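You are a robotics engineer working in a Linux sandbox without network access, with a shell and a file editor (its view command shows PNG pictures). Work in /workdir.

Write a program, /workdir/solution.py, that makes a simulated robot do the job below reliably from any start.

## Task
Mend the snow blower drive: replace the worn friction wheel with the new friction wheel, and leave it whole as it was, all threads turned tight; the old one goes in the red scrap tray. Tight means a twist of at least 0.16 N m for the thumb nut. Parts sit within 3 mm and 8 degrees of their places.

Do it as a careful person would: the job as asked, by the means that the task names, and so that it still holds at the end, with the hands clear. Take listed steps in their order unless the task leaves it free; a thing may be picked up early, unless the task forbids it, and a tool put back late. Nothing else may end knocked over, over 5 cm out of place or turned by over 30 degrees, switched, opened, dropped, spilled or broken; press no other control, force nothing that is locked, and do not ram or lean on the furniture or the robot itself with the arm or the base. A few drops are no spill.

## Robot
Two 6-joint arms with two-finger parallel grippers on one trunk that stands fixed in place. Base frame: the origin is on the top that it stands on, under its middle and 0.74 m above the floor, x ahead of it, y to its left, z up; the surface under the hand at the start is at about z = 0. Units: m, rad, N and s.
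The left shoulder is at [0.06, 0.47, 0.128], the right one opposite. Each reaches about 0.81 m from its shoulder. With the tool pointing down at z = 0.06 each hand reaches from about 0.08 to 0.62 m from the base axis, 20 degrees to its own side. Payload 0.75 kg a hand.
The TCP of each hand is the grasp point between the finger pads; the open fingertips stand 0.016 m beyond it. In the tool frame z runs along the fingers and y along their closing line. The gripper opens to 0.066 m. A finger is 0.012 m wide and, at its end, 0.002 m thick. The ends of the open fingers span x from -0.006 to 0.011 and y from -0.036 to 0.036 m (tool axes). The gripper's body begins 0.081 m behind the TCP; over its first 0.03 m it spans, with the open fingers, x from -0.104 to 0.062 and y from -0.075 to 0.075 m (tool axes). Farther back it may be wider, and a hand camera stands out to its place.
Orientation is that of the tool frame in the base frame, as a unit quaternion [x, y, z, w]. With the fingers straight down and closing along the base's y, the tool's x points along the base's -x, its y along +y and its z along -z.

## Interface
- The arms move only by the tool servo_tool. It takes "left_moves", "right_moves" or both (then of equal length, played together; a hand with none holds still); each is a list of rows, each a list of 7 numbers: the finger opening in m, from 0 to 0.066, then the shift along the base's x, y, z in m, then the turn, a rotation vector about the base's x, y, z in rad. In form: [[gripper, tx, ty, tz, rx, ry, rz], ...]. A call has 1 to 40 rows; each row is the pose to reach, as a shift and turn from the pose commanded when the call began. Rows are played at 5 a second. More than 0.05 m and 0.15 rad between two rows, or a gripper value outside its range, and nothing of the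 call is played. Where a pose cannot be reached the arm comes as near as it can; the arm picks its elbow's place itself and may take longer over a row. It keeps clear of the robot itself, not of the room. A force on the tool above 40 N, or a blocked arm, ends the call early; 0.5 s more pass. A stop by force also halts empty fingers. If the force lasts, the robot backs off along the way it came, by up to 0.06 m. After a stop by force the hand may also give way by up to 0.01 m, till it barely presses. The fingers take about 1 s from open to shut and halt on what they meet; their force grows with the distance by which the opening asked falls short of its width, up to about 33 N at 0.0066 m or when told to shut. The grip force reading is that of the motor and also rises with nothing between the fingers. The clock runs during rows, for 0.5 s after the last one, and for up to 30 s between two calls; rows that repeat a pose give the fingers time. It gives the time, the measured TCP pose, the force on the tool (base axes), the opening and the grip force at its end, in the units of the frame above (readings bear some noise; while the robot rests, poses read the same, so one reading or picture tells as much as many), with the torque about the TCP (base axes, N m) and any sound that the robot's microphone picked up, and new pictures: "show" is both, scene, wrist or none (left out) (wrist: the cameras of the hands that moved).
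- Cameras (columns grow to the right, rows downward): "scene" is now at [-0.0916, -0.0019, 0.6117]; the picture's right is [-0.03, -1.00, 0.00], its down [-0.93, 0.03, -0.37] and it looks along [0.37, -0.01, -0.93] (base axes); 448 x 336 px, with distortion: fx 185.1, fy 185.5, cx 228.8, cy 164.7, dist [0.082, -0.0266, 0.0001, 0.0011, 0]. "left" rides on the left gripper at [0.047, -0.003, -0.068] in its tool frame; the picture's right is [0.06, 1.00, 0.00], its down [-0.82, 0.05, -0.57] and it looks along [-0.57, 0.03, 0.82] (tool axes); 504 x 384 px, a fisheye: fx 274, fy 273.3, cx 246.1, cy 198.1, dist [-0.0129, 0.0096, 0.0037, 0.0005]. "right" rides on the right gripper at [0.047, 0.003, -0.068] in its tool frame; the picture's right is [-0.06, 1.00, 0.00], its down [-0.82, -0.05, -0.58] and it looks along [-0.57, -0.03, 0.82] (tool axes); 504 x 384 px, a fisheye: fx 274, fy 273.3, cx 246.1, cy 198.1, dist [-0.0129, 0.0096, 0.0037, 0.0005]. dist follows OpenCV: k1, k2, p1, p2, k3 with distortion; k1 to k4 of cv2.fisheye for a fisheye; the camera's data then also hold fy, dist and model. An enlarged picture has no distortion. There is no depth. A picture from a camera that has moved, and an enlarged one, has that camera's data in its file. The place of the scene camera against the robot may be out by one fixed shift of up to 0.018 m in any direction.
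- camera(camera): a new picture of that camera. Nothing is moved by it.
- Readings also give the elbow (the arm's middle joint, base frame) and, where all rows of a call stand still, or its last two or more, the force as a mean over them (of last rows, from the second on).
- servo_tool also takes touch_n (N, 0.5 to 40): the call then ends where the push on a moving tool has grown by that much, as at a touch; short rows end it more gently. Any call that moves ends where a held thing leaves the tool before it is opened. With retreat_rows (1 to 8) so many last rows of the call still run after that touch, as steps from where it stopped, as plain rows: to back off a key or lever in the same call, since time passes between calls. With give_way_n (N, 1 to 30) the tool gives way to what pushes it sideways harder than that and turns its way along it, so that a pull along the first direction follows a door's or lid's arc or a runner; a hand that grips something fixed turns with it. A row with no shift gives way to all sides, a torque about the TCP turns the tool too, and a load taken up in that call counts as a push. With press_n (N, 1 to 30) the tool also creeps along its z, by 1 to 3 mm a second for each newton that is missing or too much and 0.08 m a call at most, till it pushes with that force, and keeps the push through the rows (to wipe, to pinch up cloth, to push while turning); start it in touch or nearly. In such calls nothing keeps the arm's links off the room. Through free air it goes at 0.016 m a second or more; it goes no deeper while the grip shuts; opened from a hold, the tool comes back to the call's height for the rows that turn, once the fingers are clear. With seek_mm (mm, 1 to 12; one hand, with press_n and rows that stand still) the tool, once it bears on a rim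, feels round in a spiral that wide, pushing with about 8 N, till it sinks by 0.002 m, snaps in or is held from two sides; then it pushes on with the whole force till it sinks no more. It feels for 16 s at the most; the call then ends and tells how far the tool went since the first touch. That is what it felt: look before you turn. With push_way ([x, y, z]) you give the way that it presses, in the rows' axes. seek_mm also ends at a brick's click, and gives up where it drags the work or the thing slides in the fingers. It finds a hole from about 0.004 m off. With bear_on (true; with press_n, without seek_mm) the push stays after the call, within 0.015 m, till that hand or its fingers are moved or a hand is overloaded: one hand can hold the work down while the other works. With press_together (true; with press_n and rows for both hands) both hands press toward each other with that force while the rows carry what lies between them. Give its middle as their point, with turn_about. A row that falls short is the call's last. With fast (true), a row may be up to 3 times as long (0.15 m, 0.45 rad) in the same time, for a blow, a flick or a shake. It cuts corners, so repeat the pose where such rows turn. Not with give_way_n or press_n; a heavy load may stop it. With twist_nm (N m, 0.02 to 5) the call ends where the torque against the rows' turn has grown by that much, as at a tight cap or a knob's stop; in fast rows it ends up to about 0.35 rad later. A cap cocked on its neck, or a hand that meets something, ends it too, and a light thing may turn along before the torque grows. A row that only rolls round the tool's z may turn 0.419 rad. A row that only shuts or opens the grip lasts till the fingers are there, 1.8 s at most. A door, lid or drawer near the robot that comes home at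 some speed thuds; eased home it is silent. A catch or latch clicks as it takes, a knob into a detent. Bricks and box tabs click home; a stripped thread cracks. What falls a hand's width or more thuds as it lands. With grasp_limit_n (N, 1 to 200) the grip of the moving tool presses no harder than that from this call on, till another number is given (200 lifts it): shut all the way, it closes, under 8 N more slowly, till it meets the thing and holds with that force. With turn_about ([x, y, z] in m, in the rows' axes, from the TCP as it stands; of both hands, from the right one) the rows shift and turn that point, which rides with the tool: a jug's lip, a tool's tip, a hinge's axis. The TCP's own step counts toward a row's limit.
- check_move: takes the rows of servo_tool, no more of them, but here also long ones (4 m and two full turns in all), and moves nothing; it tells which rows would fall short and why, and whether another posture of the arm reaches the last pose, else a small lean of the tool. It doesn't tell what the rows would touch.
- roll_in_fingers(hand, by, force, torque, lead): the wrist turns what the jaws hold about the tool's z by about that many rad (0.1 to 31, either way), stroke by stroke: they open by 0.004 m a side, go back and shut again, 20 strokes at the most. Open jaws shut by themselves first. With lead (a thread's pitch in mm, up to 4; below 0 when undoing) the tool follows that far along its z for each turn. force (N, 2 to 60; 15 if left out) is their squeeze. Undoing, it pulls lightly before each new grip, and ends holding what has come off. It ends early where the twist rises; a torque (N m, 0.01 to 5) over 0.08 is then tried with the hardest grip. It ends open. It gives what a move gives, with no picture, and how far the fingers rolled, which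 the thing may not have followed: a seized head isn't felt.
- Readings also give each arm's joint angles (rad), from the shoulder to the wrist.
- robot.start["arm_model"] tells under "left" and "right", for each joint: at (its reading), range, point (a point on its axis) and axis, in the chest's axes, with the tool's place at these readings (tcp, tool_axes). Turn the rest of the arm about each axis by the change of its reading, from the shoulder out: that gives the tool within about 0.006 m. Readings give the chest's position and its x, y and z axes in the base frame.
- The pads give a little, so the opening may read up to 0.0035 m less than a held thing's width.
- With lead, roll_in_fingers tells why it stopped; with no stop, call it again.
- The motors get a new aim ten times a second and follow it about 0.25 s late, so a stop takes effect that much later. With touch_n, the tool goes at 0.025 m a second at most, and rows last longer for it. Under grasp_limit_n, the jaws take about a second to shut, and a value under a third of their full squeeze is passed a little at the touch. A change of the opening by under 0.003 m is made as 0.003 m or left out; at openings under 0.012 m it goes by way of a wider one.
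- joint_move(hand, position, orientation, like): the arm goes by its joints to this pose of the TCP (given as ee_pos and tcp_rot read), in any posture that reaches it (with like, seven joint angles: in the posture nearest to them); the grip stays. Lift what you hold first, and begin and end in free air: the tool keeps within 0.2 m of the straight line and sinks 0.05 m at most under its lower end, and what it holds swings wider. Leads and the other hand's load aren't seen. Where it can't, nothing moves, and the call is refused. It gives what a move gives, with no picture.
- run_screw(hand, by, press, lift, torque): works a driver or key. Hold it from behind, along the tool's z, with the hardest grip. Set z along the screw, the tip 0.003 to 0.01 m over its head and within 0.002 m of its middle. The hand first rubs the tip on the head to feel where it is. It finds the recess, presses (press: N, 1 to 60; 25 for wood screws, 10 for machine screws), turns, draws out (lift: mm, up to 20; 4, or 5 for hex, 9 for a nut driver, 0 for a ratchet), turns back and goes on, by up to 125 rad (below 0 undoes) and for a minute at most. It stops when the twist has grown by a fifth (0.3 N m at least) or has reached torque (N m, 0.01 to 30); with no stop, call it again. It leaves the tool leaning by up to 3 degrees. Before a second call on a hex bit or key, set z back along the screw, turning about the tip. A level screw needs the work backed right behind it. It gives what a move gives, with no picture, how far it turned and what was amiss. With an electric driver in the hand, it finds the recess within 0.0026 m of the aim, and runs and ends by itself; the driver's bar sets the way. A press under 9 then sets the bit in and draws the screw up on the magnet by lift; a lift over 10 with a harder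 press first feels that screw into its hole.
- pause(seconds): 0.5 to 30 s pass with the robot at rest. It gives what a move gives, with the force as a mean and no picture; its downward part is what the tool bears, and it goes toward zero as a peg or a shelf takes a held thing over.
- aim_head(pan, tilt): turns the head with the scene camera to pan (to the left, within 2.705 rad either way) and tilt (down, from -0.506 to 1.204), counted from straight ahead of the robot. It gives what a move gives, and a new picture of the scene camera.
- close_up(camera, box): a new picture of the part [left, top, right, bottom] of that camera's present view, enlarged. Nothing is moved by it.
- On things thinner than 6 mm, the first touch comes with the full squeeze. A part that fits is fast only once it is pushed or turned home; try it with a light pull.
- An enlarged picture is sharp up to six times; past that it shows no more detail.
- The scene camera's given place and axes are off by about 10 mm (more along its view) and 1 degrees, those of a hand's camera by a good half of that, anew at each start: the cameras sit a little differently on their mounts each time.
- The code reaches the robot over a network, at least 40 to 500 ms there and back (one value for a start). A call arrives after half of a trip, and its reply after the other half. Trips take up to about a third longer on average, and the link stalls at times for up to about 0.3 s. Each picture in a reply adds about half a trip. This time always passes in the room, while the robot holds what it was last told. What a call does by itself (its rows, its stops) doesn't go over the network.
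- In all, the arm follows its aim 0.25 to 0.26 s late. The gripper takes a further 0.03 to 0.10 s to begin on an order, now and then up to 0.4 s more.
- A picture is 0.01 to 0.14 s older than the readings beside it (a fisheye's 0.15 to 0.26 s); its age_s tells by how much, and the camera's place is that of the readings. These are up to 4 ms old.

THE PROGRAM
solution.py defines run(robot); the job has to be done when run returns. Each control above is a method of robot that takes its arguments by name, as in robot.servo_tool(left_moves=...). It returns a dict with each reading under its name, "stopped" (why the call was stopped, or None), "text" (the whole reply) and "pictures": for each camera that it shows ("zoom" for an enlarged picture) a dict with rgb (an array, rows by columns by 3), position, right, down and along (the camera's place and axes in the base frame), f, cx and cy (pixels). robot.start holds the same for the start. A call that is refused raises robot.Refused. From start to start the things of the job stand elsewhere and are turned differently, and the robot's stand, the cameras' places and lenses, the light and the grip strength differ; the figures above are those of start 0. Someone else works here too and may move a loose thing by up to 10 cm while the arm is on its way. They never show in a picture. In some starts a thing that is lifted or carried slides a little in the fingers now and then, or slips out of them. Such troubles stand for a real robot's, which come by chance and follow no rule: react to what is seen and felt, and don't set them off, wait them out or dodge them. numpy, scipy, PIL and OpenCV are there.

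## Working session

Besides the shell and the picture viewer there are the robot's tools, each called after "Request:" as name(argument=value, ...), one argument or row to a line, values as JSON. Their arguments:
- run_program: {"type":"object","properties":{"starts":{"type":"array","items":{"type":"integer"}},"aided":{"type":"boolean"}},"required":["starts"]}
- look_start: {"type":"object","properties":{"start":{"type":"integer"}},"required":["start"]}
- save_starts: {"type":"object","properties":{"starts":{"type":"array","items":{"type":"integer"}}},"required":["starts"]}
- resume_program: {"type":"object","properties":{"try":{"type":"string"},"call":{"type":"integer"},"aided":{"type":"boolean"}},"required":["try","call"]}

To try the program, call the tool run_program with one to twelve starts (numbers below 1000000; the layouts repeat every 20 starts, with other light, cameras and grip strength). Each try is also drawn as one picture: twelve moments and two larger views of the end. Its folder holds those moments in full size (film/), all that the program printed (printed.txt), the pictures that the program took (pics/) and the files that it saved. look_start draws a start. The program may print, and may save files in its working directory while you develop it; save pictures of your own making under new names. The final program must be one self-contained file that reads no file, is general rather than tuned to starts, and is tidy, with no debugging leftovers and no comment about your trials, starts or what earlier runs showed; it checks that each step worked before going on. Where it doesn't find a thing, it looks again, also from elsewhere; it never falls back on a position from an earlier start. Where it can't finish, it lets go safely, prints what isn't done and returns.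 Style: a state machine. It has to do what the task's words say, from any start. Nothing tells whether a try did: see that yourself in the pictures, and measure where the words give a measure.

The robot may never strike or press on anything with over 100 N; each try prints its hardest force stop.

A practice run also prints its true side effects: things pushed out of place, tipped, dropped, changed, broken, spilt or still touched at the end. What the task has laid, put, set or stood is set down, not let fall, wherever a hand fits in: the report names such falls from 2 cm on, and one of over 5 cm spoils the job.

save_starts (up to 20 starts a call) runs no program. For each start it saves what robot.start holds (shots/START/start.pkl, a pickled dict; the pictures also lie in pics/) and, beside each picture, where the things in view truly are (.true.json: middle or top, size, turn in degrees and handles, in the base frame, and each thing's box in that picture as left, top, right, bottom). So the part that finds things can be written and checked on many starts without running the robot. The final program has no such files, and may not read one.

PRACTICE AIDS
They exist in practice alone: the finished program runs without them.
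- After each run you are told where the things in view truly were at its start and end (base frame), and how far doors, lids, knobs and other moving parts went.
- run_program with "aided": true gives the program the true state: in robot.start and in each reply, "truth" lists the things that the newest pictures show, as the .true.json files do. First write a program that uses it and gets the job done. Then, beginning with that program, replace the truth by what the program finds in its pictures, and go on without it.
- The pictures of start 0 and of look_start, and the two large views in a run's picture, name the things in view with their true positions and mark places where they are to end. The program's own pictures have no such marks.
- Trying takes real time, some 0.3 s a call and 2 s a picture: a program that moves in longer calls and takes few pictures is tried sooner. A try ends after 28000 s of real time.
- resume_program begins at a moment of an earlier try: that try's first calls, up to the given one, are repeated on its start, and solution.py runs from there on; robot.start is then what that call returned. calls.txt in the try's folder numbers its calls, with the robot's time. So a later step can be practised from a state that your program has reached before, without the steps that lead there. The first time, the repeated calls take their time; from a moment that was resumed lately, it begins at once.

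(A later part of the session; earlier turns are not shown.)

Request:
run_program(
  starts=[3],
  aided=true,
)

```text
start 3: the program ran to its end; ended at 9 s after 10 calls; force stops 0; side effects: none; picture: runs/003_start3/film.png
truly, at the start (base frame, m): new friction wheel middle [0.183, -0.149, 0.012], turned -76.0 degrees; clamp plate middle [0.34, -0.1, 0.061], turned -90.0 degrees; thumb nut middle [0.39, -0.1, 0.073], turned -90.0 degrees; thumb nut middle [0.315, -0.057, 0.073], turned -90.0 degrees; thumb nut middle [0.315, -0.143, 0.073], turned -90.0 degrees; ball bearing middle [0.34, -0.1, 0.111], turned -90.0 degrees; worn friction wheel middle [0.34, -0.1, 0.062], turned -90.0 degrees; scrap top [0.33, 0.17, 0.004], turned -90.0 degrees; red scrap tray middle [0.33, 0.17, 0.013], turned -90.0 degrees; leaflet middle [0.554, 0.122, 0.133], turned -94.0 degrees
truly, at the end (base frame, m): new friction wheel middle [0.183, -0.149, 0.012], turned -76.0 degrees; clamp plate middle [0.34, -0.1, 0.061], turned -90.0 degrees; thumb nut middle [0.39, -0.1, 0.073], turned -90.0 degrees; thumb nut middle [0.315, -0.057, 0.073], turned -90.0 degrees; thumb nut middle [0.315, -0.143, 0.073], turned -90.0 degrees; ball bearing middle [0.34, -0.1, 0.111], turned -90.0 degrees; worn friction wheel middle [0.34, -0.1, 0.062], turned -90.0 degrees; scrap top [0.33, 0.17, 0.004], turned -90.0 degrees; red scrap tray middle [0.33, 0.17, 0.013], turned -90.0 degrees; leaflet middle [0.554, 0.122, 0.133], turned -94.0 degrees
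0.3964, 0.4686, 0.2995]
left_tcp_rot: [0.0, 1.0, 0.001, -0.009]
left_wrist_force: [-0.9, -0.1, -0.4]
left_torque: [0.01, -0.06, 0.02]
left_width: 0.0661
left_grasp_force: 0.1
left_joint angles: [0.005, -0.037, 0.0, 1.374, -0.002, 1.824, 0.005]
left_elbow: [0.109, 0.4699, 0.4301]
right_ee_pos: [0.3008, -0.1861, 0.3059]
right_tcp_rot: [-0.002, 1.0, -0.008, -0.006]
right_wrist_force: [-0.2, -0.5, -1.6]
right_torque: [0.0, -0.04, -0.04]
right_width: 0.0661
right_grasp_force: 0.0
right_joint angles: [0.867, 0.096, 0.0, 1.189, 0.0, 1.876, 0.862]
right_elbow: [0.1169, -0.4031, 0.4211]
chest position: [-0.0001, 0.0, 0.1281]
chest axes: [[1.0, 0.0, 0.0], [0.0, 1.0, 0.0], [0.0, 0.0, 1.0]]
head pan, tilt: [0.15, 0.801]
2.41 times; it has an f, cx and cy of its own
{'position': array([-0.0575,  0.0155,  0.6461]), 'right': array([ 0.1501, -0.9887,  0.    ]), 'down': array([-0.7097, -0.1078, -0.6962]), 'along': array([ 0.6883,  0.1045, -0.7178]), 'f': 447.3, 'cx': 210.1, 'cy': 247.0, 'age_s': 0.046, 'rgb': (333, 448, 3)}
4.87 times; it has an f, cx and cy of its own
{'position': array([-0.0575,  0.0155,  0.6461]), 'right': array([ 0.1501, -0.9887,  0.    ]), 'down': array([-0.7097, -0.1078, -0.6962]), 'along': array([ 0.6883,  0.1045, -0.7178]), 'f': 903.8, 'cx': 385.9, 'cy': 451.3, 'age_s': 0.052, 'rgb': (333, 448, 3)}
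4.86 times; it has an f, cx and cy of its own
{'position': array([-0.0575,  0.0155,  0.6461]), 'right': array([ 0.1501, -0.9887,  0.    ]), 'down': array([-0.7097, -0.1078, -0.6962]), 'along': array([ 0.6883,  0.1045, -0.7178]), 'f': 901.8, 'cx': 27.7, 'cy': 450.2, 'age_s': 0.052, 'rgb': (333, 448, 3)}
4.78 times; it has an f, cx and cy of its own
{'position': array([-0.0575,  0.0155,  0.6461]), 'right': array([ 0.1501, -0.9887,  0.    ]), 'down': array([-0.7097, -0.1078, -0.6962]), 'along': array([ 0.6883,  0.1045, -0.7178]), 'f': 888.4, 'cx': 383.3, 'cy': 188.5, 'age_s': 0.022, 'rgb': (333, 448, 3)}
4.78 times; it has an f, cx and cy of its own
{'position': array([-0.0575,  0.0155,  0.6461]), 'right': array([ 0.1501, -0.9887,  0.    ]), 'down': array([-0.7097, -0.1078, -0.6962]), 'along': array([ 0.6883,  0.1045, -0.7178]), 'f': 887.4, 'cx': 30.6, 'cy': 188.7, 'age_s': 0.048, 'rgb': (333, 448, 3)}
{'position': array([ 0.2544, -0.1827,  0.3751]), 'right': array([ 0.0558,  0.9983, -0.016 ]), 'down': array([ 0.8233, -0.0368,  0.5664]), 'along': array([ 0.5647, -0.0447, -0.824 ]), 'f': 273.9, 'cx': -83.7, 'cy': 587.2, 'age_s': 0.228, 'rgb': (504, 504, 3)}
```

```bash
cd /workdir; ls -R runs/003_start3; head -5 runs/003_start3/printed.txt; cat runs/003_start3/calls.txt; cat > mos.py <<'E'
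import sys,cv2,numpy as np
def mosaic(ims,cols,scale=1.0):
    h=max(i.shape[0] for i in ims); w=max(i.shape[1] for i in ims)
    rows=(len(ims)+cols-1)//cols
    m=np.zeros((rows*h,cols*w,3),np.uint8)
    for k,i in enumerate(ims):
        m[(k//cols)*h:(k//cols)*h+i.shape[0],(k%cols)*w:(k%cols)*w+i.shape[1]]=i
    if scale!=1: m=cv2.resize(m,None,fx=scale,fy=scale,interpolation=cv2.INTER_CUBIC if scale>1 else cv2.INTER_AREA)
    return m
if __name__=='__main__':
    out=sys.argv[1]; cols=int(sys.argv[2]); scale=float(sys.argv[3])
    ims=[]
    for f in sys.argv[4:]:
        i=cv2.imread(f); cv2.putText(i,f.split('/')[-1][:-4],(3,12),0,0.4,(0,255,255),1); ims.append(i)
    cv2.imwrite(out,mosaic(ims,cols,scale))
E
python3 mos.py pics/m.png 3 1.3 runs/003_start3/pics/*zoom*.png
```

```text
runs/003_start3:
calls.txt
film
film.png
pics
printed.txt
solution.py

runs/003_start3/film:
00_0s.png
01_0s.png
02_2s.png
03_2s.png
04_2s.png
05_2s.png
06_7s.png
07_7s.png
08_7s.png
09_7s.png
10_9s.png
11_9s.png

runs/003_start3/pics:
000_left.json
000_left.png
000_right.json
000_right.png
000_scene.json
000_scene.png
001_scene.json
001_scene.png
002_zoom.json
002_zoom.png
003_zoom.json
003_zoom.png
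004_zoom.json
004_zoom.png
005_zoom.json
005_zoom.png
006_zoom.json
006_zoom.png
007_scene.json
007_scene.png
008_zoom.json
008_zoom.png
009_zoom.json
009_zoom.png
010_zoom.json
010_zoom.png
/workdir/runs/003_start3 ['.link', 'solution.py', 'printed.txt', 'pics']
['Refused', 'start']
time: 1.5
left_ee_pos: [0.3964, 0.4686, 0.2995]
left_tcp_rot: [0.0, 1.0, 0.001, -0.009]
1 1.5 s aim_head
2 2.2 s close_up
3 2.9 s close_up
4 3.6 s close_up
5 4.3 s close_up
6 5.0 s close_up
7 7.0 s aim_head
8 7.6 s close_up
9 8.3 s close_up
10 9.0 s close_up
```

View /workdir/pics/m.png

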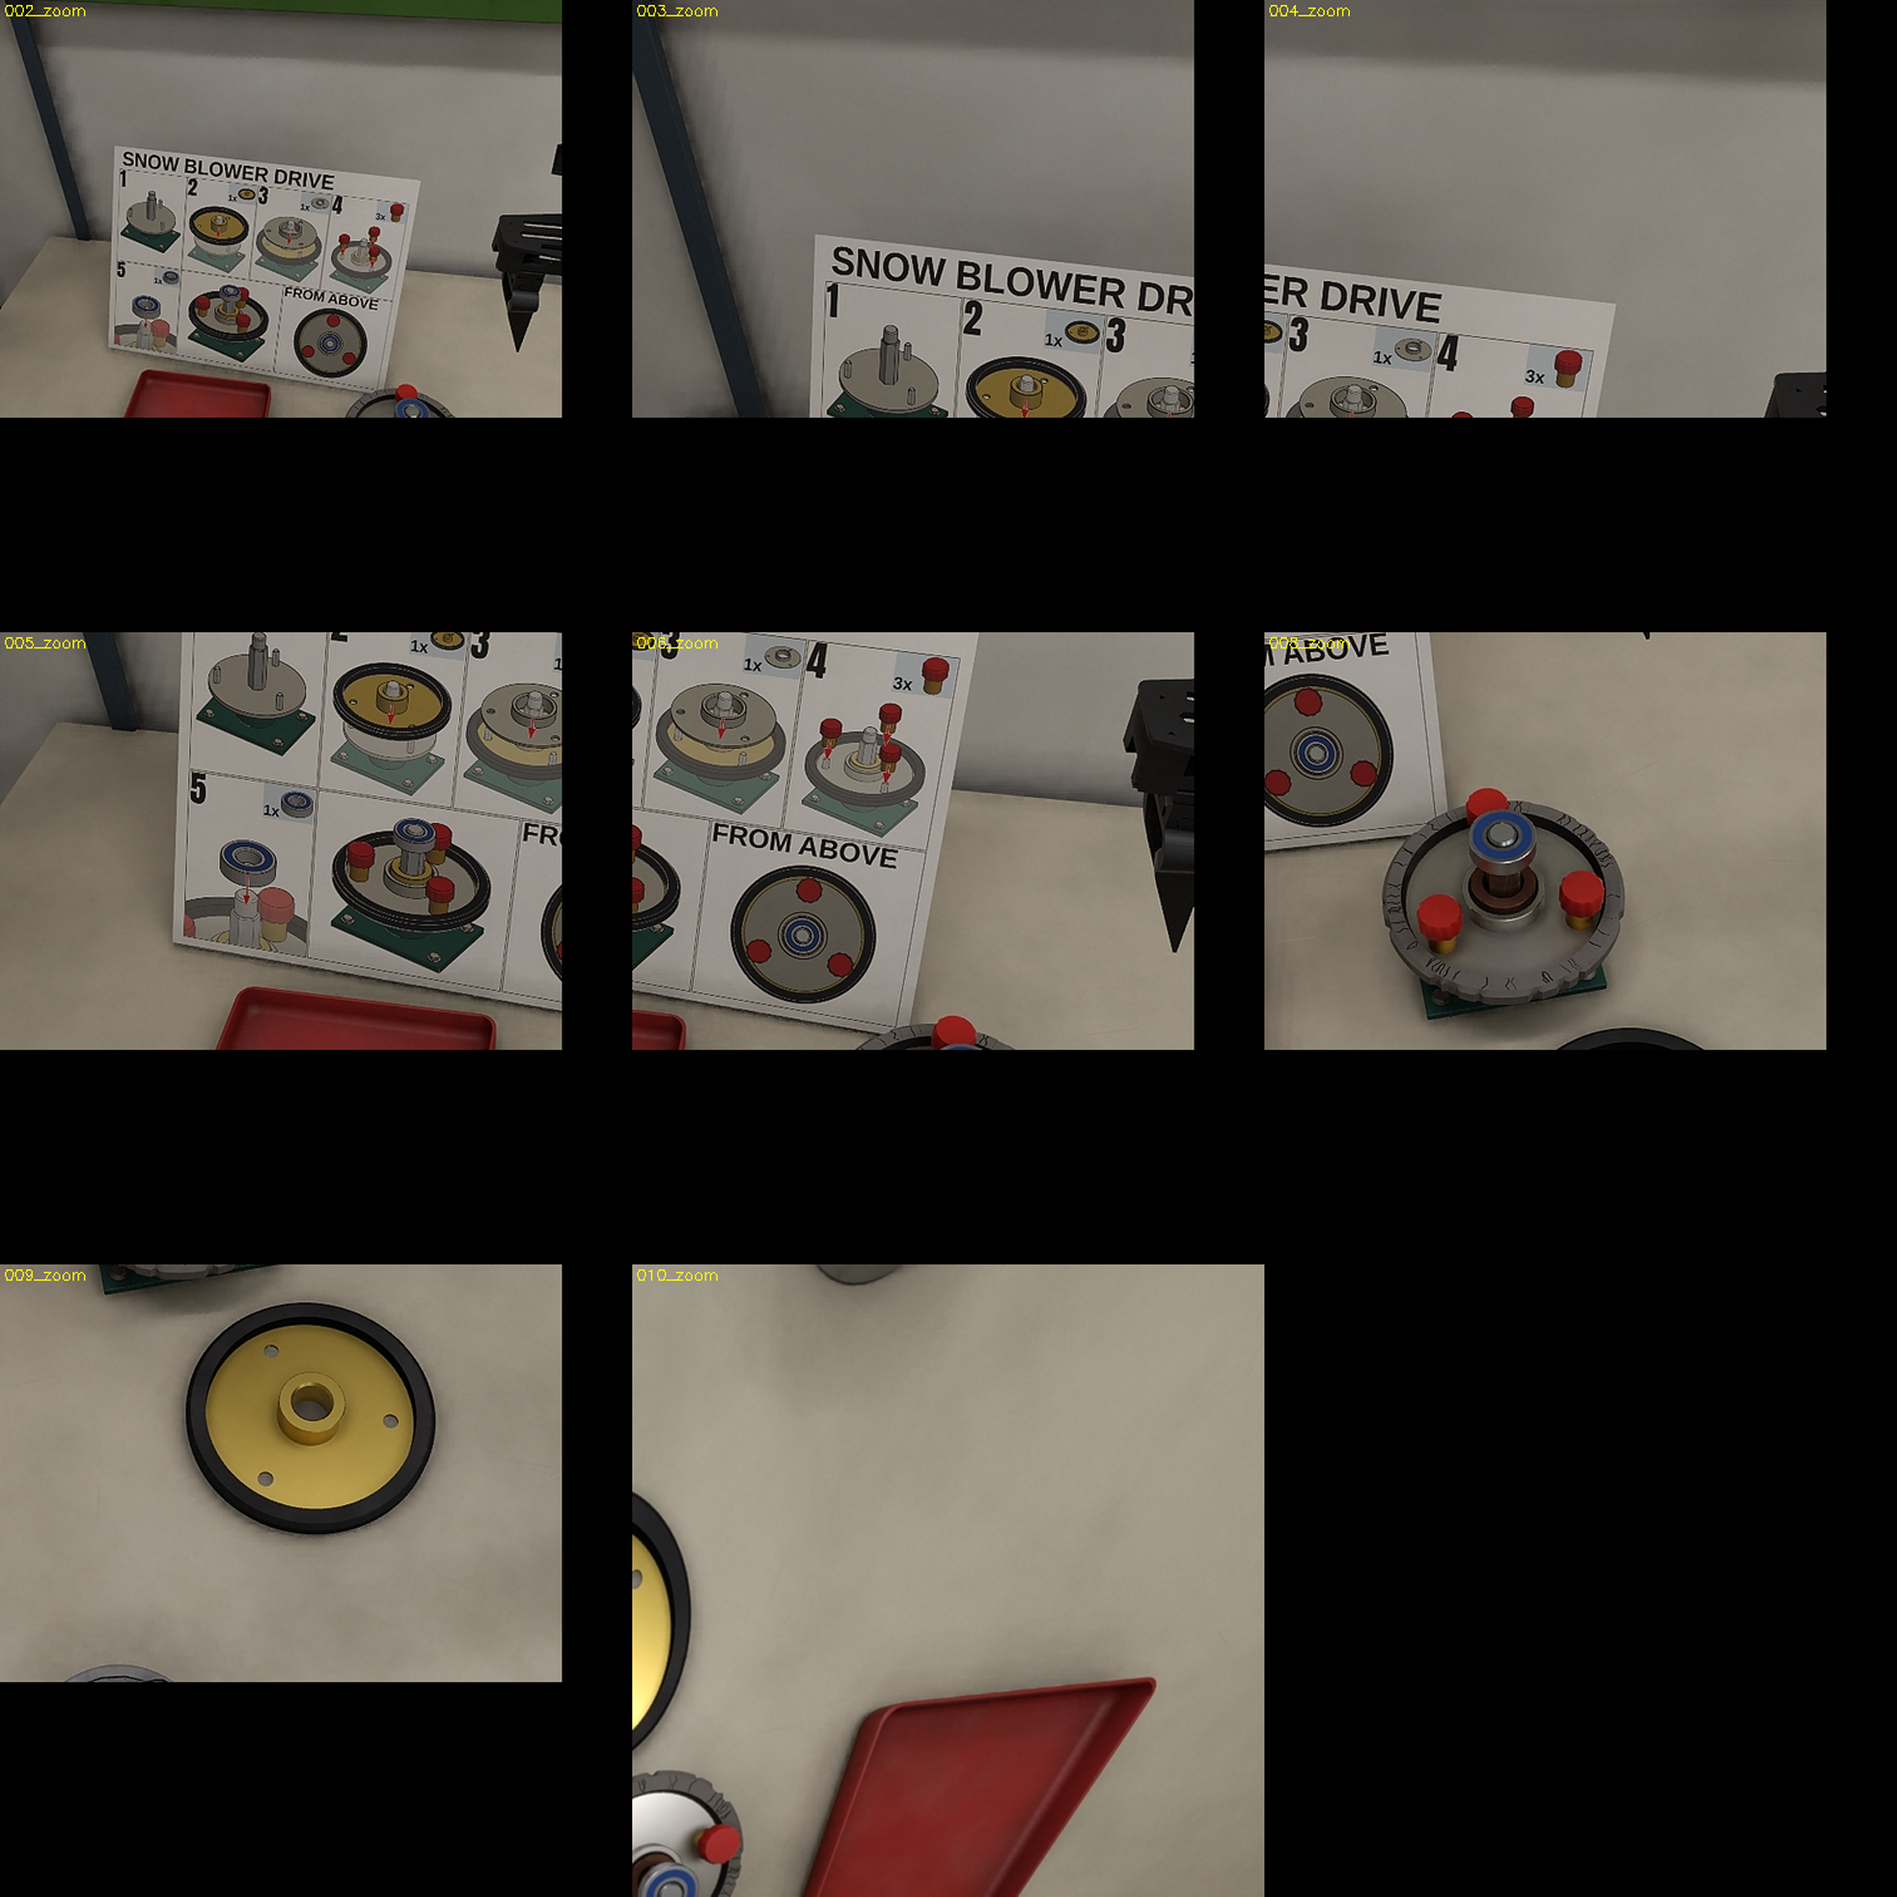

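```bash
mkdir -p /workdir/dev; cd /workdir; cat > dev/h.py <<'E'
import numpy as np, pickle, time
from scipy.spatial.transform import Rotation as Ro
np.set_printoptions(precision=4,suppress=True,linewidth=170)
DOWN=Ro.from_quat([0,1,0,0])
def down(yaw): return Ro.from_rotvec([0,0,yaw])*DOWN
class Rec:
    def __init__(s,robot):
        s.r=robot; s.log=[('start',{},robot.start)]; s.start=robot.start; s.last=robot.start; s.Refused=robot.Refused
    def __getattr__(s,n):
        def f(**k):
            t=time.time(); o=getattr(s.r,n)(**k); o['wall']=time.time()-t
            s.log.append((n,k,o))
            if 'left_ee_pos' in o: s.last=o
            return o
        return f
    def save(s): pickle.dump(s.log,open('log.pkl','wb'))
class Arm:
    def __init__(s,r,side):
        s.r=r; s.side=side; s.p=s.pos(); s.R=s.rot(); s.g=0.066
    def pos(s): return np.array(s.r.last[s.side+'_ee_pos'])
    def rot(s): return Ro.from_quat(s.r.last[s.side+'_tcp_rot'])
    def go(s,p=None,R=None,g=None,step=0.03,hold=1,**k):
        p=s.p if p is None else np.array(p,float); R=s.R if R is None else R
        if g is not None: s.g=g
        d=p-s.p; w=(R*s.R.inv()).as_rotvec()
        n=int(max(1,np.ceil(np.linalg.norm(d)/step),np.ceil(np.linalg.norm(w)/0.12)))
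        rows=[[s.g,*(d*min(1,i/n)),*(w*min(1,i/n))] for i in range(1,n+1+hold)]
        o=s.r.servo_tool(**{s.side+'_moves':[[float(x) for x in r] for r in rows]},**k)
        s.p=p; s.R=R
        print(len(s.r.log)-1,'t',o['time'],'cmd',p,'err mm',(s.pos()-p)*1e3,'deg',np.degrees((s.rot()*R.inv()).as_rotvec()).round(2),'F',o[s.side+'_wrist_force'],'T',o[s.side+'_torque'],'w',o[s.side+'_width'],o[s.side+'_grasp_force'],o['stopped'],'wall %.1f'%o['wall'])
        return o
def truth(o,name):
    t=o['truth']
    return [x for x in t if x['name']==name]
E
cat > solution.py <<'E'
import sys; sys.path.insert(0,'/workdir/dev')
from h import *
def run(robot):
    r=Rec(robot)
    print(robot.start['truth'])
    a=Arm(r,'right')
    c=np.array([0.29,-0.1,0])
    o=a.go(c+[0,0,0.2],down(0),show='wrist')
    print(o['text']); print(o.keys()); print(o.get('truth'))
    o=a.go(c+[0,0,0.16],down(0),show='wrist')
    o=r.close_up(camera='right',box=[130,60,370,300])
    print(o['text'],o.keys())
    for i in range(6):
        o=a.go(a.p+[0.001,0,0])
    for i in range(6):
        o=a.go(a.p+[0,0.001,0])
    for i in range(6):
        o=a.go(a.p+[0,0,-0.001])
    for i in range(8):
        o=a.go(a.p+[0,0,0.001])
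    for y in (0.5,1.0,1.57,2.2,1.57,0.5,0,-0.7,-1.57):
        o=a.go(c+[0,0,0.16],down(y),show='wrist')
    o=a.go(c+[0,0,0.16],down(0),show='wrist',g=0.0,hold=6)
    o=r.close_up(camera='right',box=[190,130,310,250])
    o=r.aim_head(pan=-0.2,tilt=0.9)
    o=r.close_up(camera='scene',box=[170,80,300,210])
    r.save()
E
```

```text
(no output)
```

Request:
run_program(
  starts=[0],
  aided=true,
)

```text
start 0: the program ran to its end; ended at 71 s after 42 calls; force stops 0; side effects: none; picture: runs/004_start0/film.png
truly, at the start (base frame, m): new friction wheel middle [0.067, -0.276, 0.012], turned 172.0 degrees; clamp plate middle [0.29, -0.1, 0.061], turned -90.0 degrees; thumb nut middle [0.34, -0.1, 0.073], turned -90.0 degrees; thumb nut middle [0.265, -0.057, 0.073], turned -90.0 degrees; thumb nut middle [0.265, -0.143, 0.073], turned -90.0 degrees; ball bearing middle [0.29, -0.1, 0.111], turned -90.0 degrees; worn friction wheel middle [0.29, -0.1, 0.062], turned -90.0 degrees; scrap top [0.28, 0.17, 0.004], turned -90.0 degrees; red scrap tray middle [0.28, 0.17, 0.013], turned -90.0 degrees; leaflet middle [0.534, 0.114, 0.133], turned -82.0 degrees
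truly, at the end (base frame, m): new friction wheel middle [0.067, -0.276, 0.012], turned 172.0 degrees; clamp plate middle [0.29, -0.1, 0.061], turned -90.0 degrees; thumb nut middle [0.34, -0.1, 0.073], turned -90.0 degrees; thumb nut middle [0.265, -0.057, 0.073], turned -90.0 degrees; thumb nut middle [0.265, -0.143, 0.073], turned -90.0 degrees; ball bearing middle [0.29, -0.1, 0.111], turned -90.0 degrees; worn friction wheel middle [0.29, -0.1, 0.062], turned -90.0 degrees; scrap top [0.28, 0.17, 0.004], turned -90.0 degrees; red scrap tray middle [0.28, 0.17, 0.013], turned -90.0 degrees; leaflet middle [0.534, 0.114, 0.133], turned -82.0 degrees
 [0.1, -0.7, -1.1] T [0.01, -0.02, 0.01] w 0.0661 0.0 None wall 0.4
24 t 32.8 cmd [ 0.296 -0.094  0.157] err mm [ 0.  -2.  -2.3] deg [-0.23 -0.11  0.  ] F [-0.7, -1.4, -0.7] T [0.03, -0.01, -0.01] w 0.0661 0.2 None wall 0.4
25 t 34.0 cmd [ 0.296 -0.094  0.158] err mm [-0.2 -2.2 -3.3] deg [-0.23 -0.11  0.  ] F [-0.6, -0.9, -0.9] T [0.04, -0.04, 0.03] w 0.0661 0.1 None wall 0.6
26 t 35.4 cmd [ 0.296 -0.094  0.159] err mm [-0.6 -3.  -4.4] deg [-0.46  0.11  0.  ] F [-0.8, -0.6, -0.8] T [0.02, -0.01, -0.01] w 0.0661 0.1 None wall 0.4
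27 t 36.8 cmd [ 0.296 -0.094  0.16 ] err mm [-0.9 -3.4 -5.3] deg [-0.57  0.23  0.  ] F [-1.5, -0.9, 0.1] T [0.01, -0.01, 0.01] w 0.0661 0.1 None wall 0.4
28 t 38.1 cmd [ 0.296 -0.094  0.161] err mm [-1.2 -3.6 -5.4] deg [-0.69  0.23  0.  ] F [-1.9, -2.3, -1.5] T [0.06, -0.02, 0.02] w 0.0661 0.0 None wall 0.3
29 t 39.4 cmd [ 0.296 -0.094  0.162] err mm [-1.3 -3.6 -6.2] deg [-0.8   0.23  0.  ] F [-1.3, -2.1, -1.8] T [0.05, 0.0, 0.01] w 0.0661 0.1 None wall 0.6
30 t 41.5 cmd [ 0.29 -0.1   0.16] err mm [ 1.8 -0.6 -7.9] deg [-0.73  0.52 -0.52] F [2.2, 3.9, -0.5] T [0.01, 0.04, -0.07] w 0.0661 0.0 None wall 1.5
31 t 43.8 cmd [ 0.29 -0.1   0.16] err mm [-1.  -1.2 -8.2] deg [-0.71  1.05 -0.17] F [0.2, -0.2, -0.3] T [0.02, -0.06, -0.02] w 0.0661 0.0 None wall 1.4
32 t 46.2 cmd [ 0.29 -0.1   0.16] err mm [-2.8 -2.2 -7.6] deg [-1.05  1.7  -0.44] F [-0.4, -1.0, -0.9] T [-0.01, -0.04, 0.0] w 0.0661 0.1 None wall 1.6
33 t 48.7 cmd [ 0.29 -0.1   0.16] err mm [-2.8 -2.3 -4.5] deg [-1.11  1.85 -0.05] F [-1.4, -2.5, -1.0] T [0.03, -0.04, -0.02] w 0.0661 0.1 None wall 1.7
34 t 51.2 cmd [ 0.29 -0.1   0.16] err mm [-1.1  0.  -4.5] deg [-0.4   1.38  0.53] F [1.9, 0.6, 0.1] T [0.01, 0.06, 0.04] w 0.0661 0.1 None wall 1.8
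35 t 54.4 cmd [ 0.29 -0.1   0.16] err mm [ 0.7 -1.3 -7.9] deg [-0.53  0.69  0.17] F [1.1, 1.2, -0.5] T [0.05, 0.01, 0.01] w 0.0661 0.2 None wall 1.9
36 t 56.8 cmd [ 0.29 -0.1   0.16] err mm [ 1.4 -1.6 -8. ] deg [-0.69  0.23  0.11] F [1.4, 1.5, -0.5] T [0.06, 0.02, 0.03] w 0.0661 0.0 None wall 1.5
37 t 59.2 cmd [ 0.29 -0.1   0.16] err mm [-0.4 -3.2 -7.7] deg [-1.74 -0.1   0.23] F [0.1, -1.0, -1.1] T [0.03, 0.02, 0.06] w 0.0661 0.1 None wall 1.6
38 t 62.1 cmd [ 0.29 -0.1   0.16] err mm [-1.1 -3.8 -5.6] deg [-2.11  0.16  0.12] F [-0.5, -2.0, -1.4] T [0.01, -0.05, 0.04] w 0.0661 0.0 None wall 1.7
39 t 67.2 cmd [ 0.29 -0.1   0.16] err mm [-1.1  0.4 -6.3] deg [-0.69  0.11 -0.11] F [-0.1, 3.1, 0.0] T [0.0, -0.03, -0.04] w 0.0 25.4 None wall 2.1
```

```bash
cd /workdir; head -c 7500 runs/004_start0/printed.txt | tail -c 6200; ls runs/004_start0/pics | grep png | tr '\n' ' '; cd runs/004_start0/pics; python3 ../../../mos.py ../../../pics/m.png 3 1 001_right.png 002_right.png 003_zoom.png 032_right.png 040_zoom.png 042_zoom.png
```

```text
2, 0.193, 0.265], 'yaw': -82.0, 'tilt': 0, 'foot_top_z': [0.0, 0.265]}]
1 t 2.5 cmd [ 0.29 -0.1   0.2 ] err mm [-1.2 -5.2 -3.4] deg [-0.57  0.23  0.11] F [-0.8, -4.2, -0.7] T [-0.03, 0.04, 0.06] w 0.0661 0.0 None wall 2.1
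time: 2.5
left_ee_pos: [0.3962, 0.4697, 0.2905]
left_tcp_rot: [0.003, 1.0, 0.001, -0.009]
left_wrist_force: [-0.7, -0.4, -0.6]
left_torque: [0.02, -0.02, 0.0]
left_width: 0.0661
left_grasp_force: 0.1
left_joint angles: [0.002, -0.045, 0.0, 1.415, -0.002, 1.791, -0.005]
left_elbow: [0.1062, 0.4699, 0.4299]
right_ee_pos: [0.2888, -0.1052, 0.1966]
right_tcp_rot: [-0.001, 1.0, -0.005, -0.002]
right_wrist_force: [-0.8, -4.2, -0.7]
right_torque: [-0.03, 0.04, 0.06]
right_width: 0.0661
right_grasp_force: 0.0
right_joint angles: [1.012, 0.253, 0.0, 1.342, -0.002, 1.557, 1.009]
right_elbow: [0.13, -0.3569, 0.404]
right joints allow a turn about the tool's z of: [1.92, -4.014]
chest position: [-0.0001, -0.0001, 0.128]
chest axes: [[1.0, 0.0, 0.0], [0.0, 1.0, 0.0], [0.0, 0.0, 1.0]]
head pan, tilt: [-0.028, 1.196]
dict_keys(['stopped', 'text', 'time', 'left_ee_pos', 'left_tcp_rot', 'left_wrist_force', 'left_torque', 'left_width', 'left_grasp_force', 'left_joint angles', 'left_elbow', 'right_ee_pos', 'right_tcp_rot', 'right_wrist_force', 'right_torque', 'right_width', 'right_grasp_force', 'right_joint angles', 'right_elbow', "right joints allow a turn about the tool's z of", 'chest position', 'chest axes', 'head pan, tilt', 'truth', 'pictures', 'wall'])
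[{'name': 'new friction wheel', 'centre': [0.067, -0.276, 0.012], 'size': [0.151, 0.151, 0.024], 'yaw': 172.0, 'tilt': 0, 'foot_top_z': [0.0, 0.024]}, {'name': 'clamp plate', 'centre': [0.29, -0.1, 0.061], 'size': [0.123, 0.123, 0.016], 'yaw': -90.0, 'tilt': 0, 'foot_top_z': [0.053, 0.069]}, {'name': 'thumb nut', 'centre': [0.34, -0.1, 0.073], 'size': [0.027, 0.027, 0.033], 'yaw': -90.0, 'tilt': 0, 'foot_top_z': [0.056, 0.089]}, {'name': 'thumb nut', 'centre': [0.265, -0.057, 0.073], 'size': [0.027, 0.027, 0.033], 'yaw': -90.0, 'tilt': 0, 'foot_top_z': [0.056, 0.089]}, {'name': 'thumb nut', 'centre': [0.265, -0.143, 0.073], 'size': [0.027, 0.027, 0.033], 'yaw': -90.0, 'tilt': 0, 'foot_top_z': [0.056, 0.089]}, {'name': 'ball bearing', 'centre': [0.29, -0.1, 0.111], 'size': [0.04, 0.04, 0.012], 'yaw': -90.0, 'tilt': 0, 'foot_top_z': [0.105, 0.117]}, {'name': 'worn friction wheel', 'centre': [0.29, -0.1, 0.062], 'size': [0.151, 0.151, 0.024], 'yaw': -90.0, 'tilt': 0, 'foot_top_z': [0.05, 0.074]}, {'name': 'scrap', 'top': [0.28, 0.17, 0.004], 'size': [0.184, 0.184], 'yaw': -90.0}, {'name': 'red scrap tray', 'centre': [0.28, 0.17, 0.013], 'size': [0.19, 0.19, 0.025], 'yaw': -90.0, 'tilt': 0, 'foot_top_z': [0.0, 0.025]}, {'name': 'leaflet', 'centre': [0.534, 0.114, 0.133], 'size': [0.42, 0.193, 0.265], 'yaw': -82.0, 'tilt': 0, 'foot_top_z': [0.0, 0.265]}]
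2 t 4.3 cmd [ 0.29 -0.1   0.16] err mm [ 0.8 -1.9  2. ] deg [ 0.23 -0.46  0.11] F [0.1, 1.0, 1.3] T [-0.02, 0.0, 0.02] w 0.0661 0.2 None wall 1.8
1.77 times; it has an f, cx and cy of its own dict_keys(['stopped', 'text', '1.77 times; it has an f, cx and cy of its own', 'truth', 'pictures', 'wall'])
4 t 6.3 cmd [ 0.291 -0.1    0.16 ] err mm [-0.4 -2.   0.3] deg [ 0.   -0.23  0.11] F [-0.4, -1.0, 1.2] T [-0.03, 0.02, 0.02] w 0.0661 0.1 None wall 0.5
5 t 7.6 cmd [ 0.292 -0.1    0.16 ] err mm [-1.2 -2.1 -0.4] deg [-0.11 -0.23  0.11] F [-0.9, -1.2, -0.3] T [-0.02, 0.0, -0.01] w 0.0661 0.0 None wall 0.6
6 t 8.9 cmd [ 0.293 -0.1    0.16 ] err mm [-2.3 -2.1 -1.4] deg [-0.23 -0.11  0.11] F [-1.0, -2.1, -0.1] T [0.04, -0.03, 0.02] w 0.0661 0.1 None wall 0.4
7 t 10.3 cmd [ 0.294 -0.1    0.16 ] err mm [-3.3 -2.2 -1.9] deg [-0.34  0.    0.11] F [-0.4, -1.4, -0.3] T [0.0, -0.03, 0.0] w 0.0661 0.0 None wall 0.4
8 t 11.6 cmd [ 0.295 -0.1    0.16 ] err mm [-3.9 -2.1 -2.1] deg [-0.34  0.    0.  ] F [-2.1, -2.9, 0.1] T [0.0, -0.02, -0.05] w 0.0661 0.0 None wall 0.4
9 t 13.1 cmd [ 0.296 -0.1    0.16 ] err mm [-3.7 -2.6 -3.6] deg [-0.46  0.11  0.  ] F [-2.0, -2.9, -0.7] T [0.02, -0.02, -0.02] w 0.0661 0.1 None wall 1.1
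10 t 14.4 cmd [ 0.296 -0.099  0.16 ] err mm [-2.9 -2.4 -2.8] deg [-0.46  0.11  0.  ] F [-1.6, -3.4, -0.5] T [0.03, 0.01, -0.02] w 0.0661 0.1 None wall 0.4
11 t 15.7 cmd [ 0.296 -0.098  0.16 ] err mm [-2.8 -3.2 -2.7] deg [-0.34  0.    0.  ] F [-2.8, -2.3, -1.0] T [0.02, 0.01, -0.04] w 0.0661 0.0 None wall 0.4
12 t 17.0 cmd [ 0.296 -0.097  0.16 ] err mm [-2.2 -3.6 -3.1] deg [-0.34  0.11  0.  ] F [-1.7, -2.5, -0.6] T [0.02, -0.02, -0.03] w 0.0661 0.1 None wall 0.4
13 t 18.4 cmd [ 0.296 -0.096  0.16 ] err mm [-2.  -4.4 -3.3] deg [-0.46  0.11  0.  ] F [-1.9, -3.0, -0.1] T [0.02, -0.02, -0.01] w 0.0661 0.1 None wall 0.5
14 t 19.6 cmd [ 0.296 -0.095  0.16 ] err mm [-1.5 -4.5 -3.4] deg [-0.46  0.11  0.  ] F [-2.1, -2.9, -1.9] T [0.04, -0.01, 0.0] w 0.0661 0.0 None wall 0.4
15 t 20.9 cmd [ 0.296 -0.094  0.16 ] err mm [-1.  -4.7 -3. ] deg [-0.46  0.11  0.  ] F [-1.8, -2.9, -1.3] T [-0.01, -0.02, 0.03] w 0.0661 0.1 None wall 0.4
16 t 22.3 cmd [ 0.296 -0.094  0.159] err mm [-1.  -4.4 -2.4] deg [-0.57  0.11  0.  ] F [-1.9, -2.8, -1.2] T [0.01, 0.0, 0.04] w 0.0661 0.1 None wall 0.4
17 t 23.5 cmd [ 0.296 -0.094  0.158] err mm [-0.4 -3.5 -1.3] deg [-0.34  0.    0.  ] F [0.3, -0.3, -0.9] T [-0.03, 0.02, 0.02] w 0.0661 0.1 None wall 0.6
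18 t 24.8 cmd [ 0.296 -0.094  0.157] err mm [-0.1 -2.8 -0.4] deg [-0.23 -0.11  0.  ] F [-0.6, -1.7, 0.8] T [-0.05, 0.01, 0.04] w 0.0661 0.1 None wall 0.4
19 t 26.2 cmd [ 0.296 -0.094  0.156] err mm [ 0.  -2.2  0.2] deg [-0.11 -0.23  0.  ] F [-0.2, -1.6, 0.4] T [-0.04, 0.01, 0.02] w 0.0661 0.1 None wall 0.4
20 t 27.6 cmd [ 0.296 -0.094  0.155] err mm [ 0.5 -1.6  0.9] deg [ 0.11 -0.34  0.  ] F [-1.8, -1.1, 0.0] T [-0.03, 0.0, 0.01] w 0.0661 0.1 None wall 0.4
21 t 28.9 cmd [ 0.296 -0.094  0.154] err mm [ 0.3 -1.4  1.1] deg [ 0.   -0.34  0.  ] F [-0.6, -0.4, 0.8] T [-0.03, 0.04, -0.03] w 0.0661 0.0 None wall 0.5
22 t 30.1 cmd [ 0.296 -0.094  0.155] err mm [ 0.3 -1.4 -0.1] deg [ 0.   -0.23  0.  ] F [-0.4, -0.7, 0.5] T [0.0, 0.0, -0.01] w 0.0661 0.1 None wall 0.4
23 t 31.4 cmd [ 0.296 -0.094  0.156] err mm [ 0.  -2.  -1.3] deg [-0.23 -0.11  0.  ] F [0.1, -0.7, -1.1] T [0.01, -0.02000_left.png 000_right.png 000_scene.png 001_right.png 002_right.png 003_zoom.png 037_right.png 038_right.png 040_right.png 041_right.png 042_right.png 044_right.png 045_right.png 047_right.png 048_right.png 050_right.png 052_zoom.png 053_scene.png 054_zoom.png [ WARN:0@0.026] global loadsave.cpp:275 findDecoder imread_('032_right.png'): can't open/read file: check file path/integrity
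[ WARN:0@0.026] global loadsave.cpp:275 findDecoder imread_('040_zoom.png'): can't open/read file: check file path/integrity
[ WARN:0@0.026] global loadsave.cpp:275 findDecoder imread_('042_zoom.png'): can't open/read file: check file path/integrity
Traceback (most recent call last):
  File "/workdir/runs/004_start0/pics/../../../mos.py", line 15, in <module>
    cv2.imwrite(out,mosaic(ims,cols,scale))
                    ~~~~~~^^^^^^^^^^^^^^^^
  File "/workdir/runs/004_start0/pics/../../../mos.py", line 3, in mosaic
    h=max(i.shape[0] for i in ims); w=max(i.shape[1] for i in ims)
  File "/workdir/runs/004_start0/pics/../../../mos.py", line 3, in <genexpr>
    h=max(i.shape[0] for i in ims); w=max(i.shape[1] for i in ims)
          ^^^^^^^
AttributeError: 'NoneType' object has no attribute 'shape'
```

View /workdir/pics/m.png

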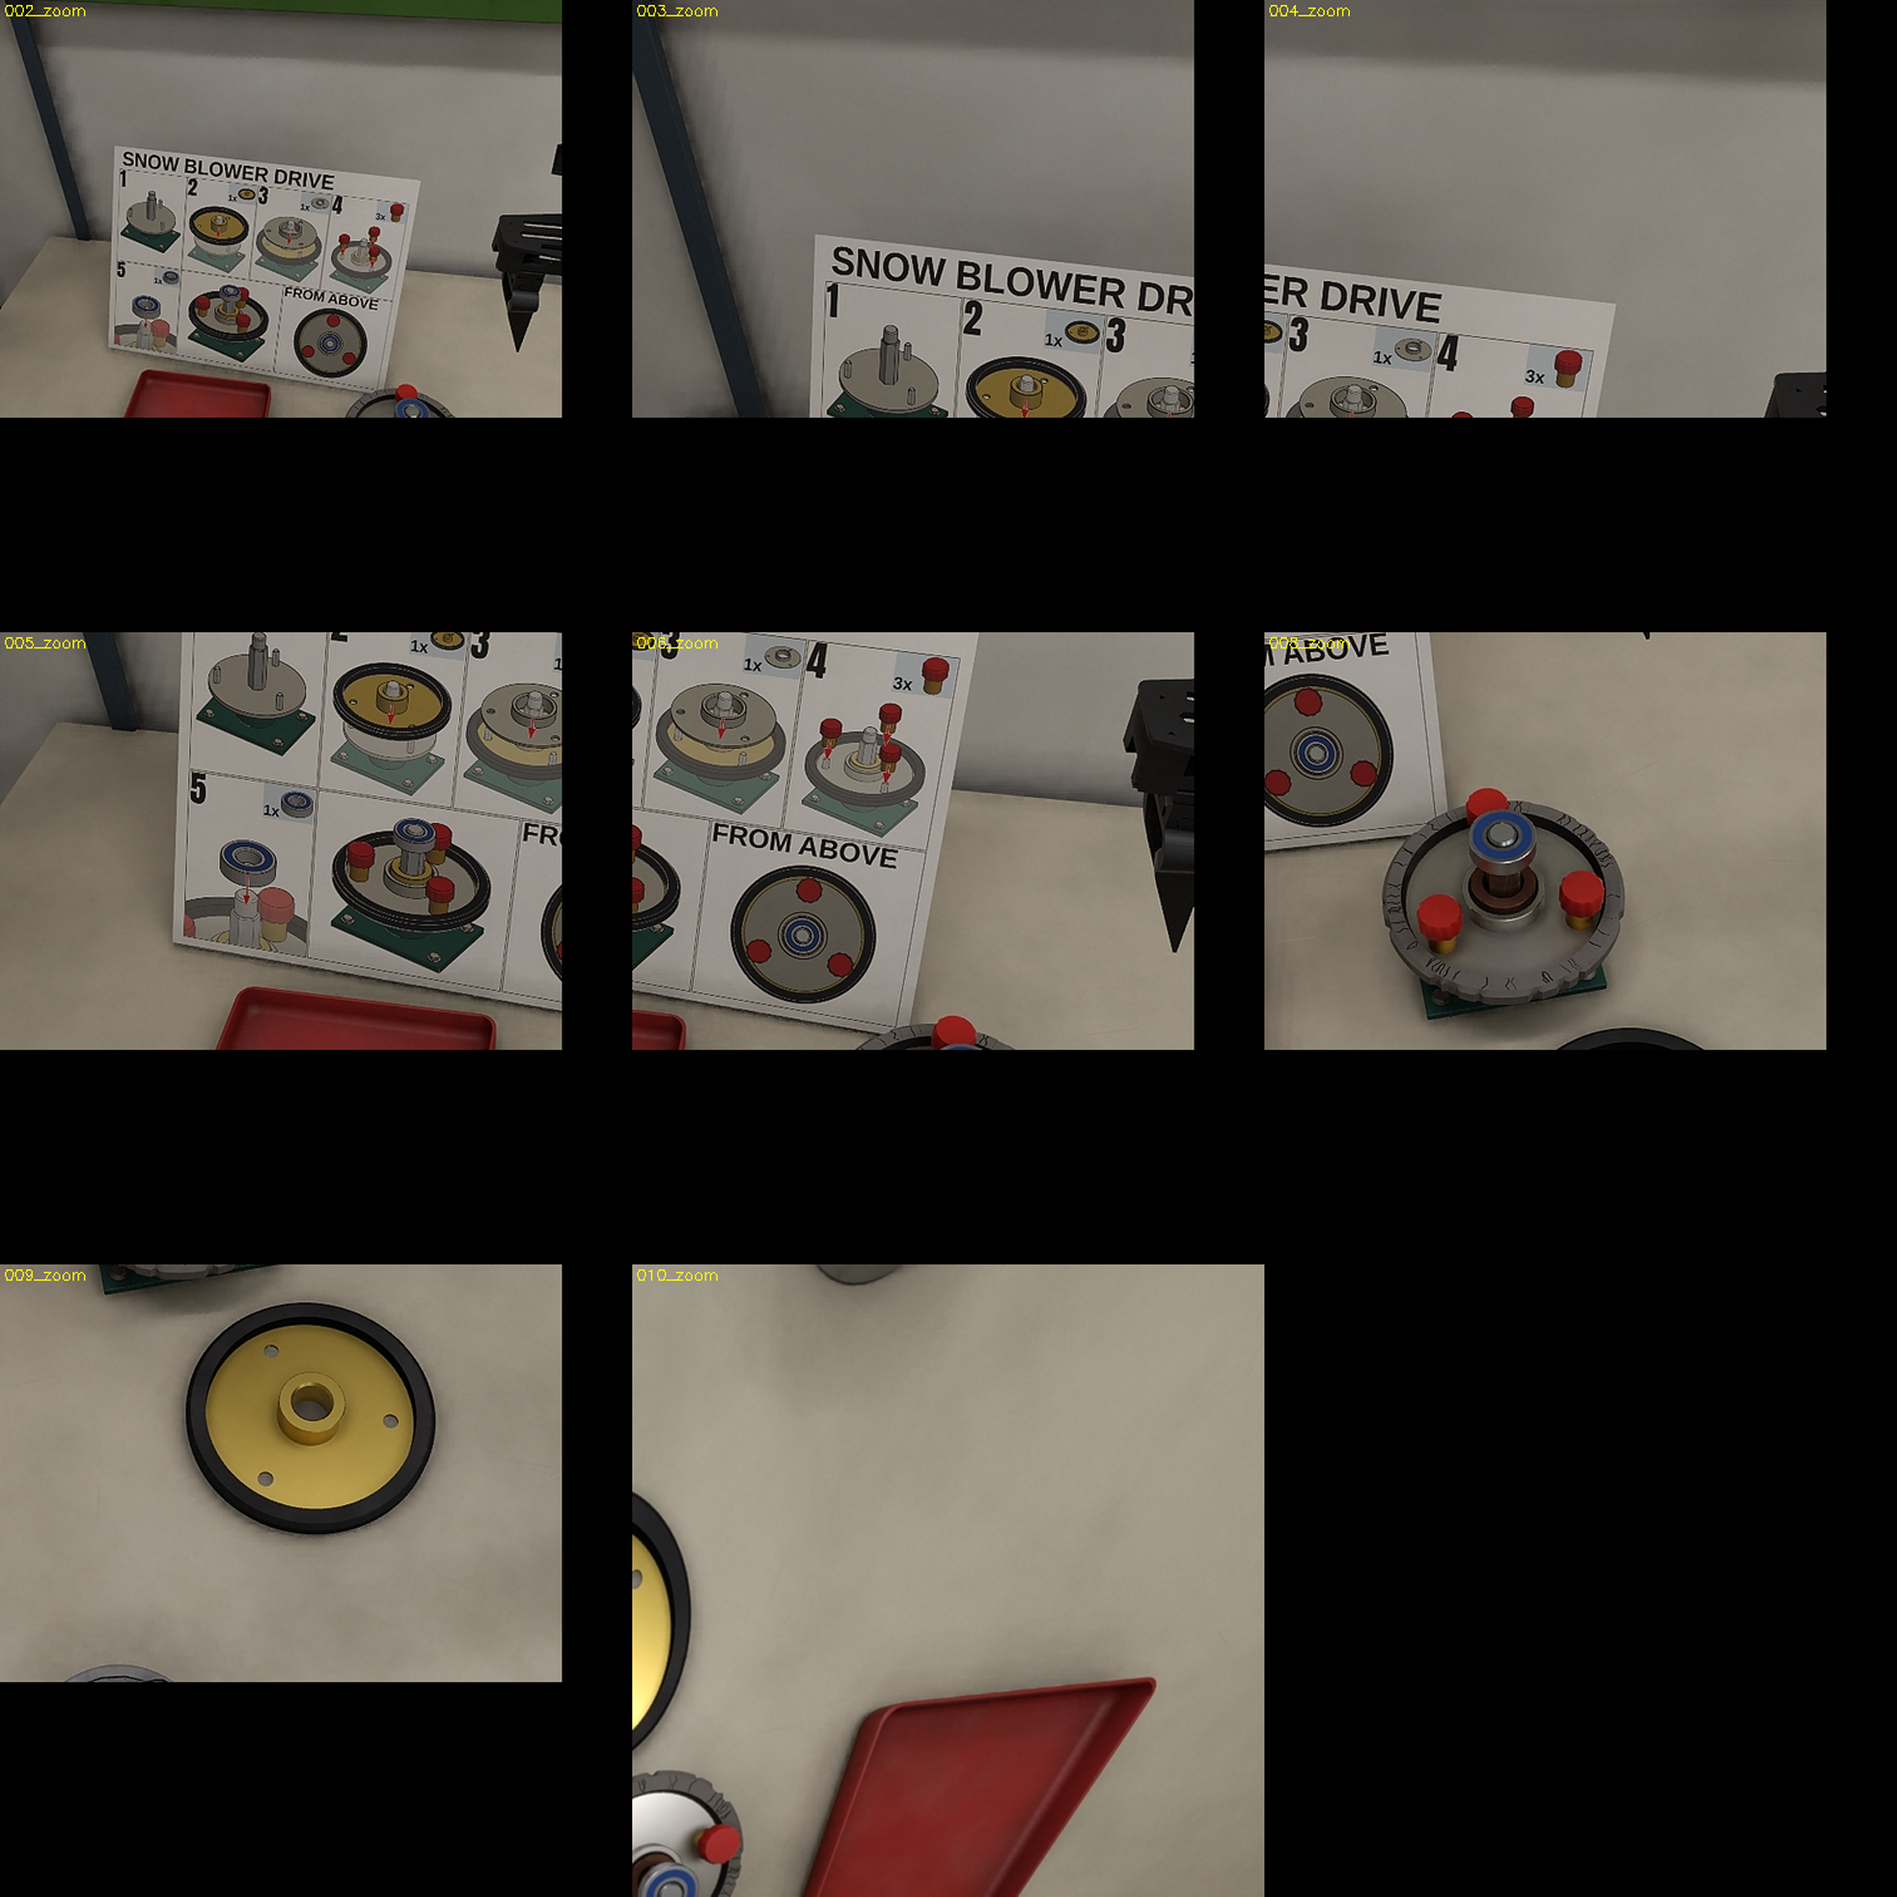

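```bash
cd /workdir; rm pics/m.png; cd runs/004_start0/pics; python3 ../../../mos.py ../../../pics/m.png 3 1 001_right.png 002_right.png 003_zoom.png 040_right.png 052_zoom.png 054_zoom.png
```

```text
(no output)
```

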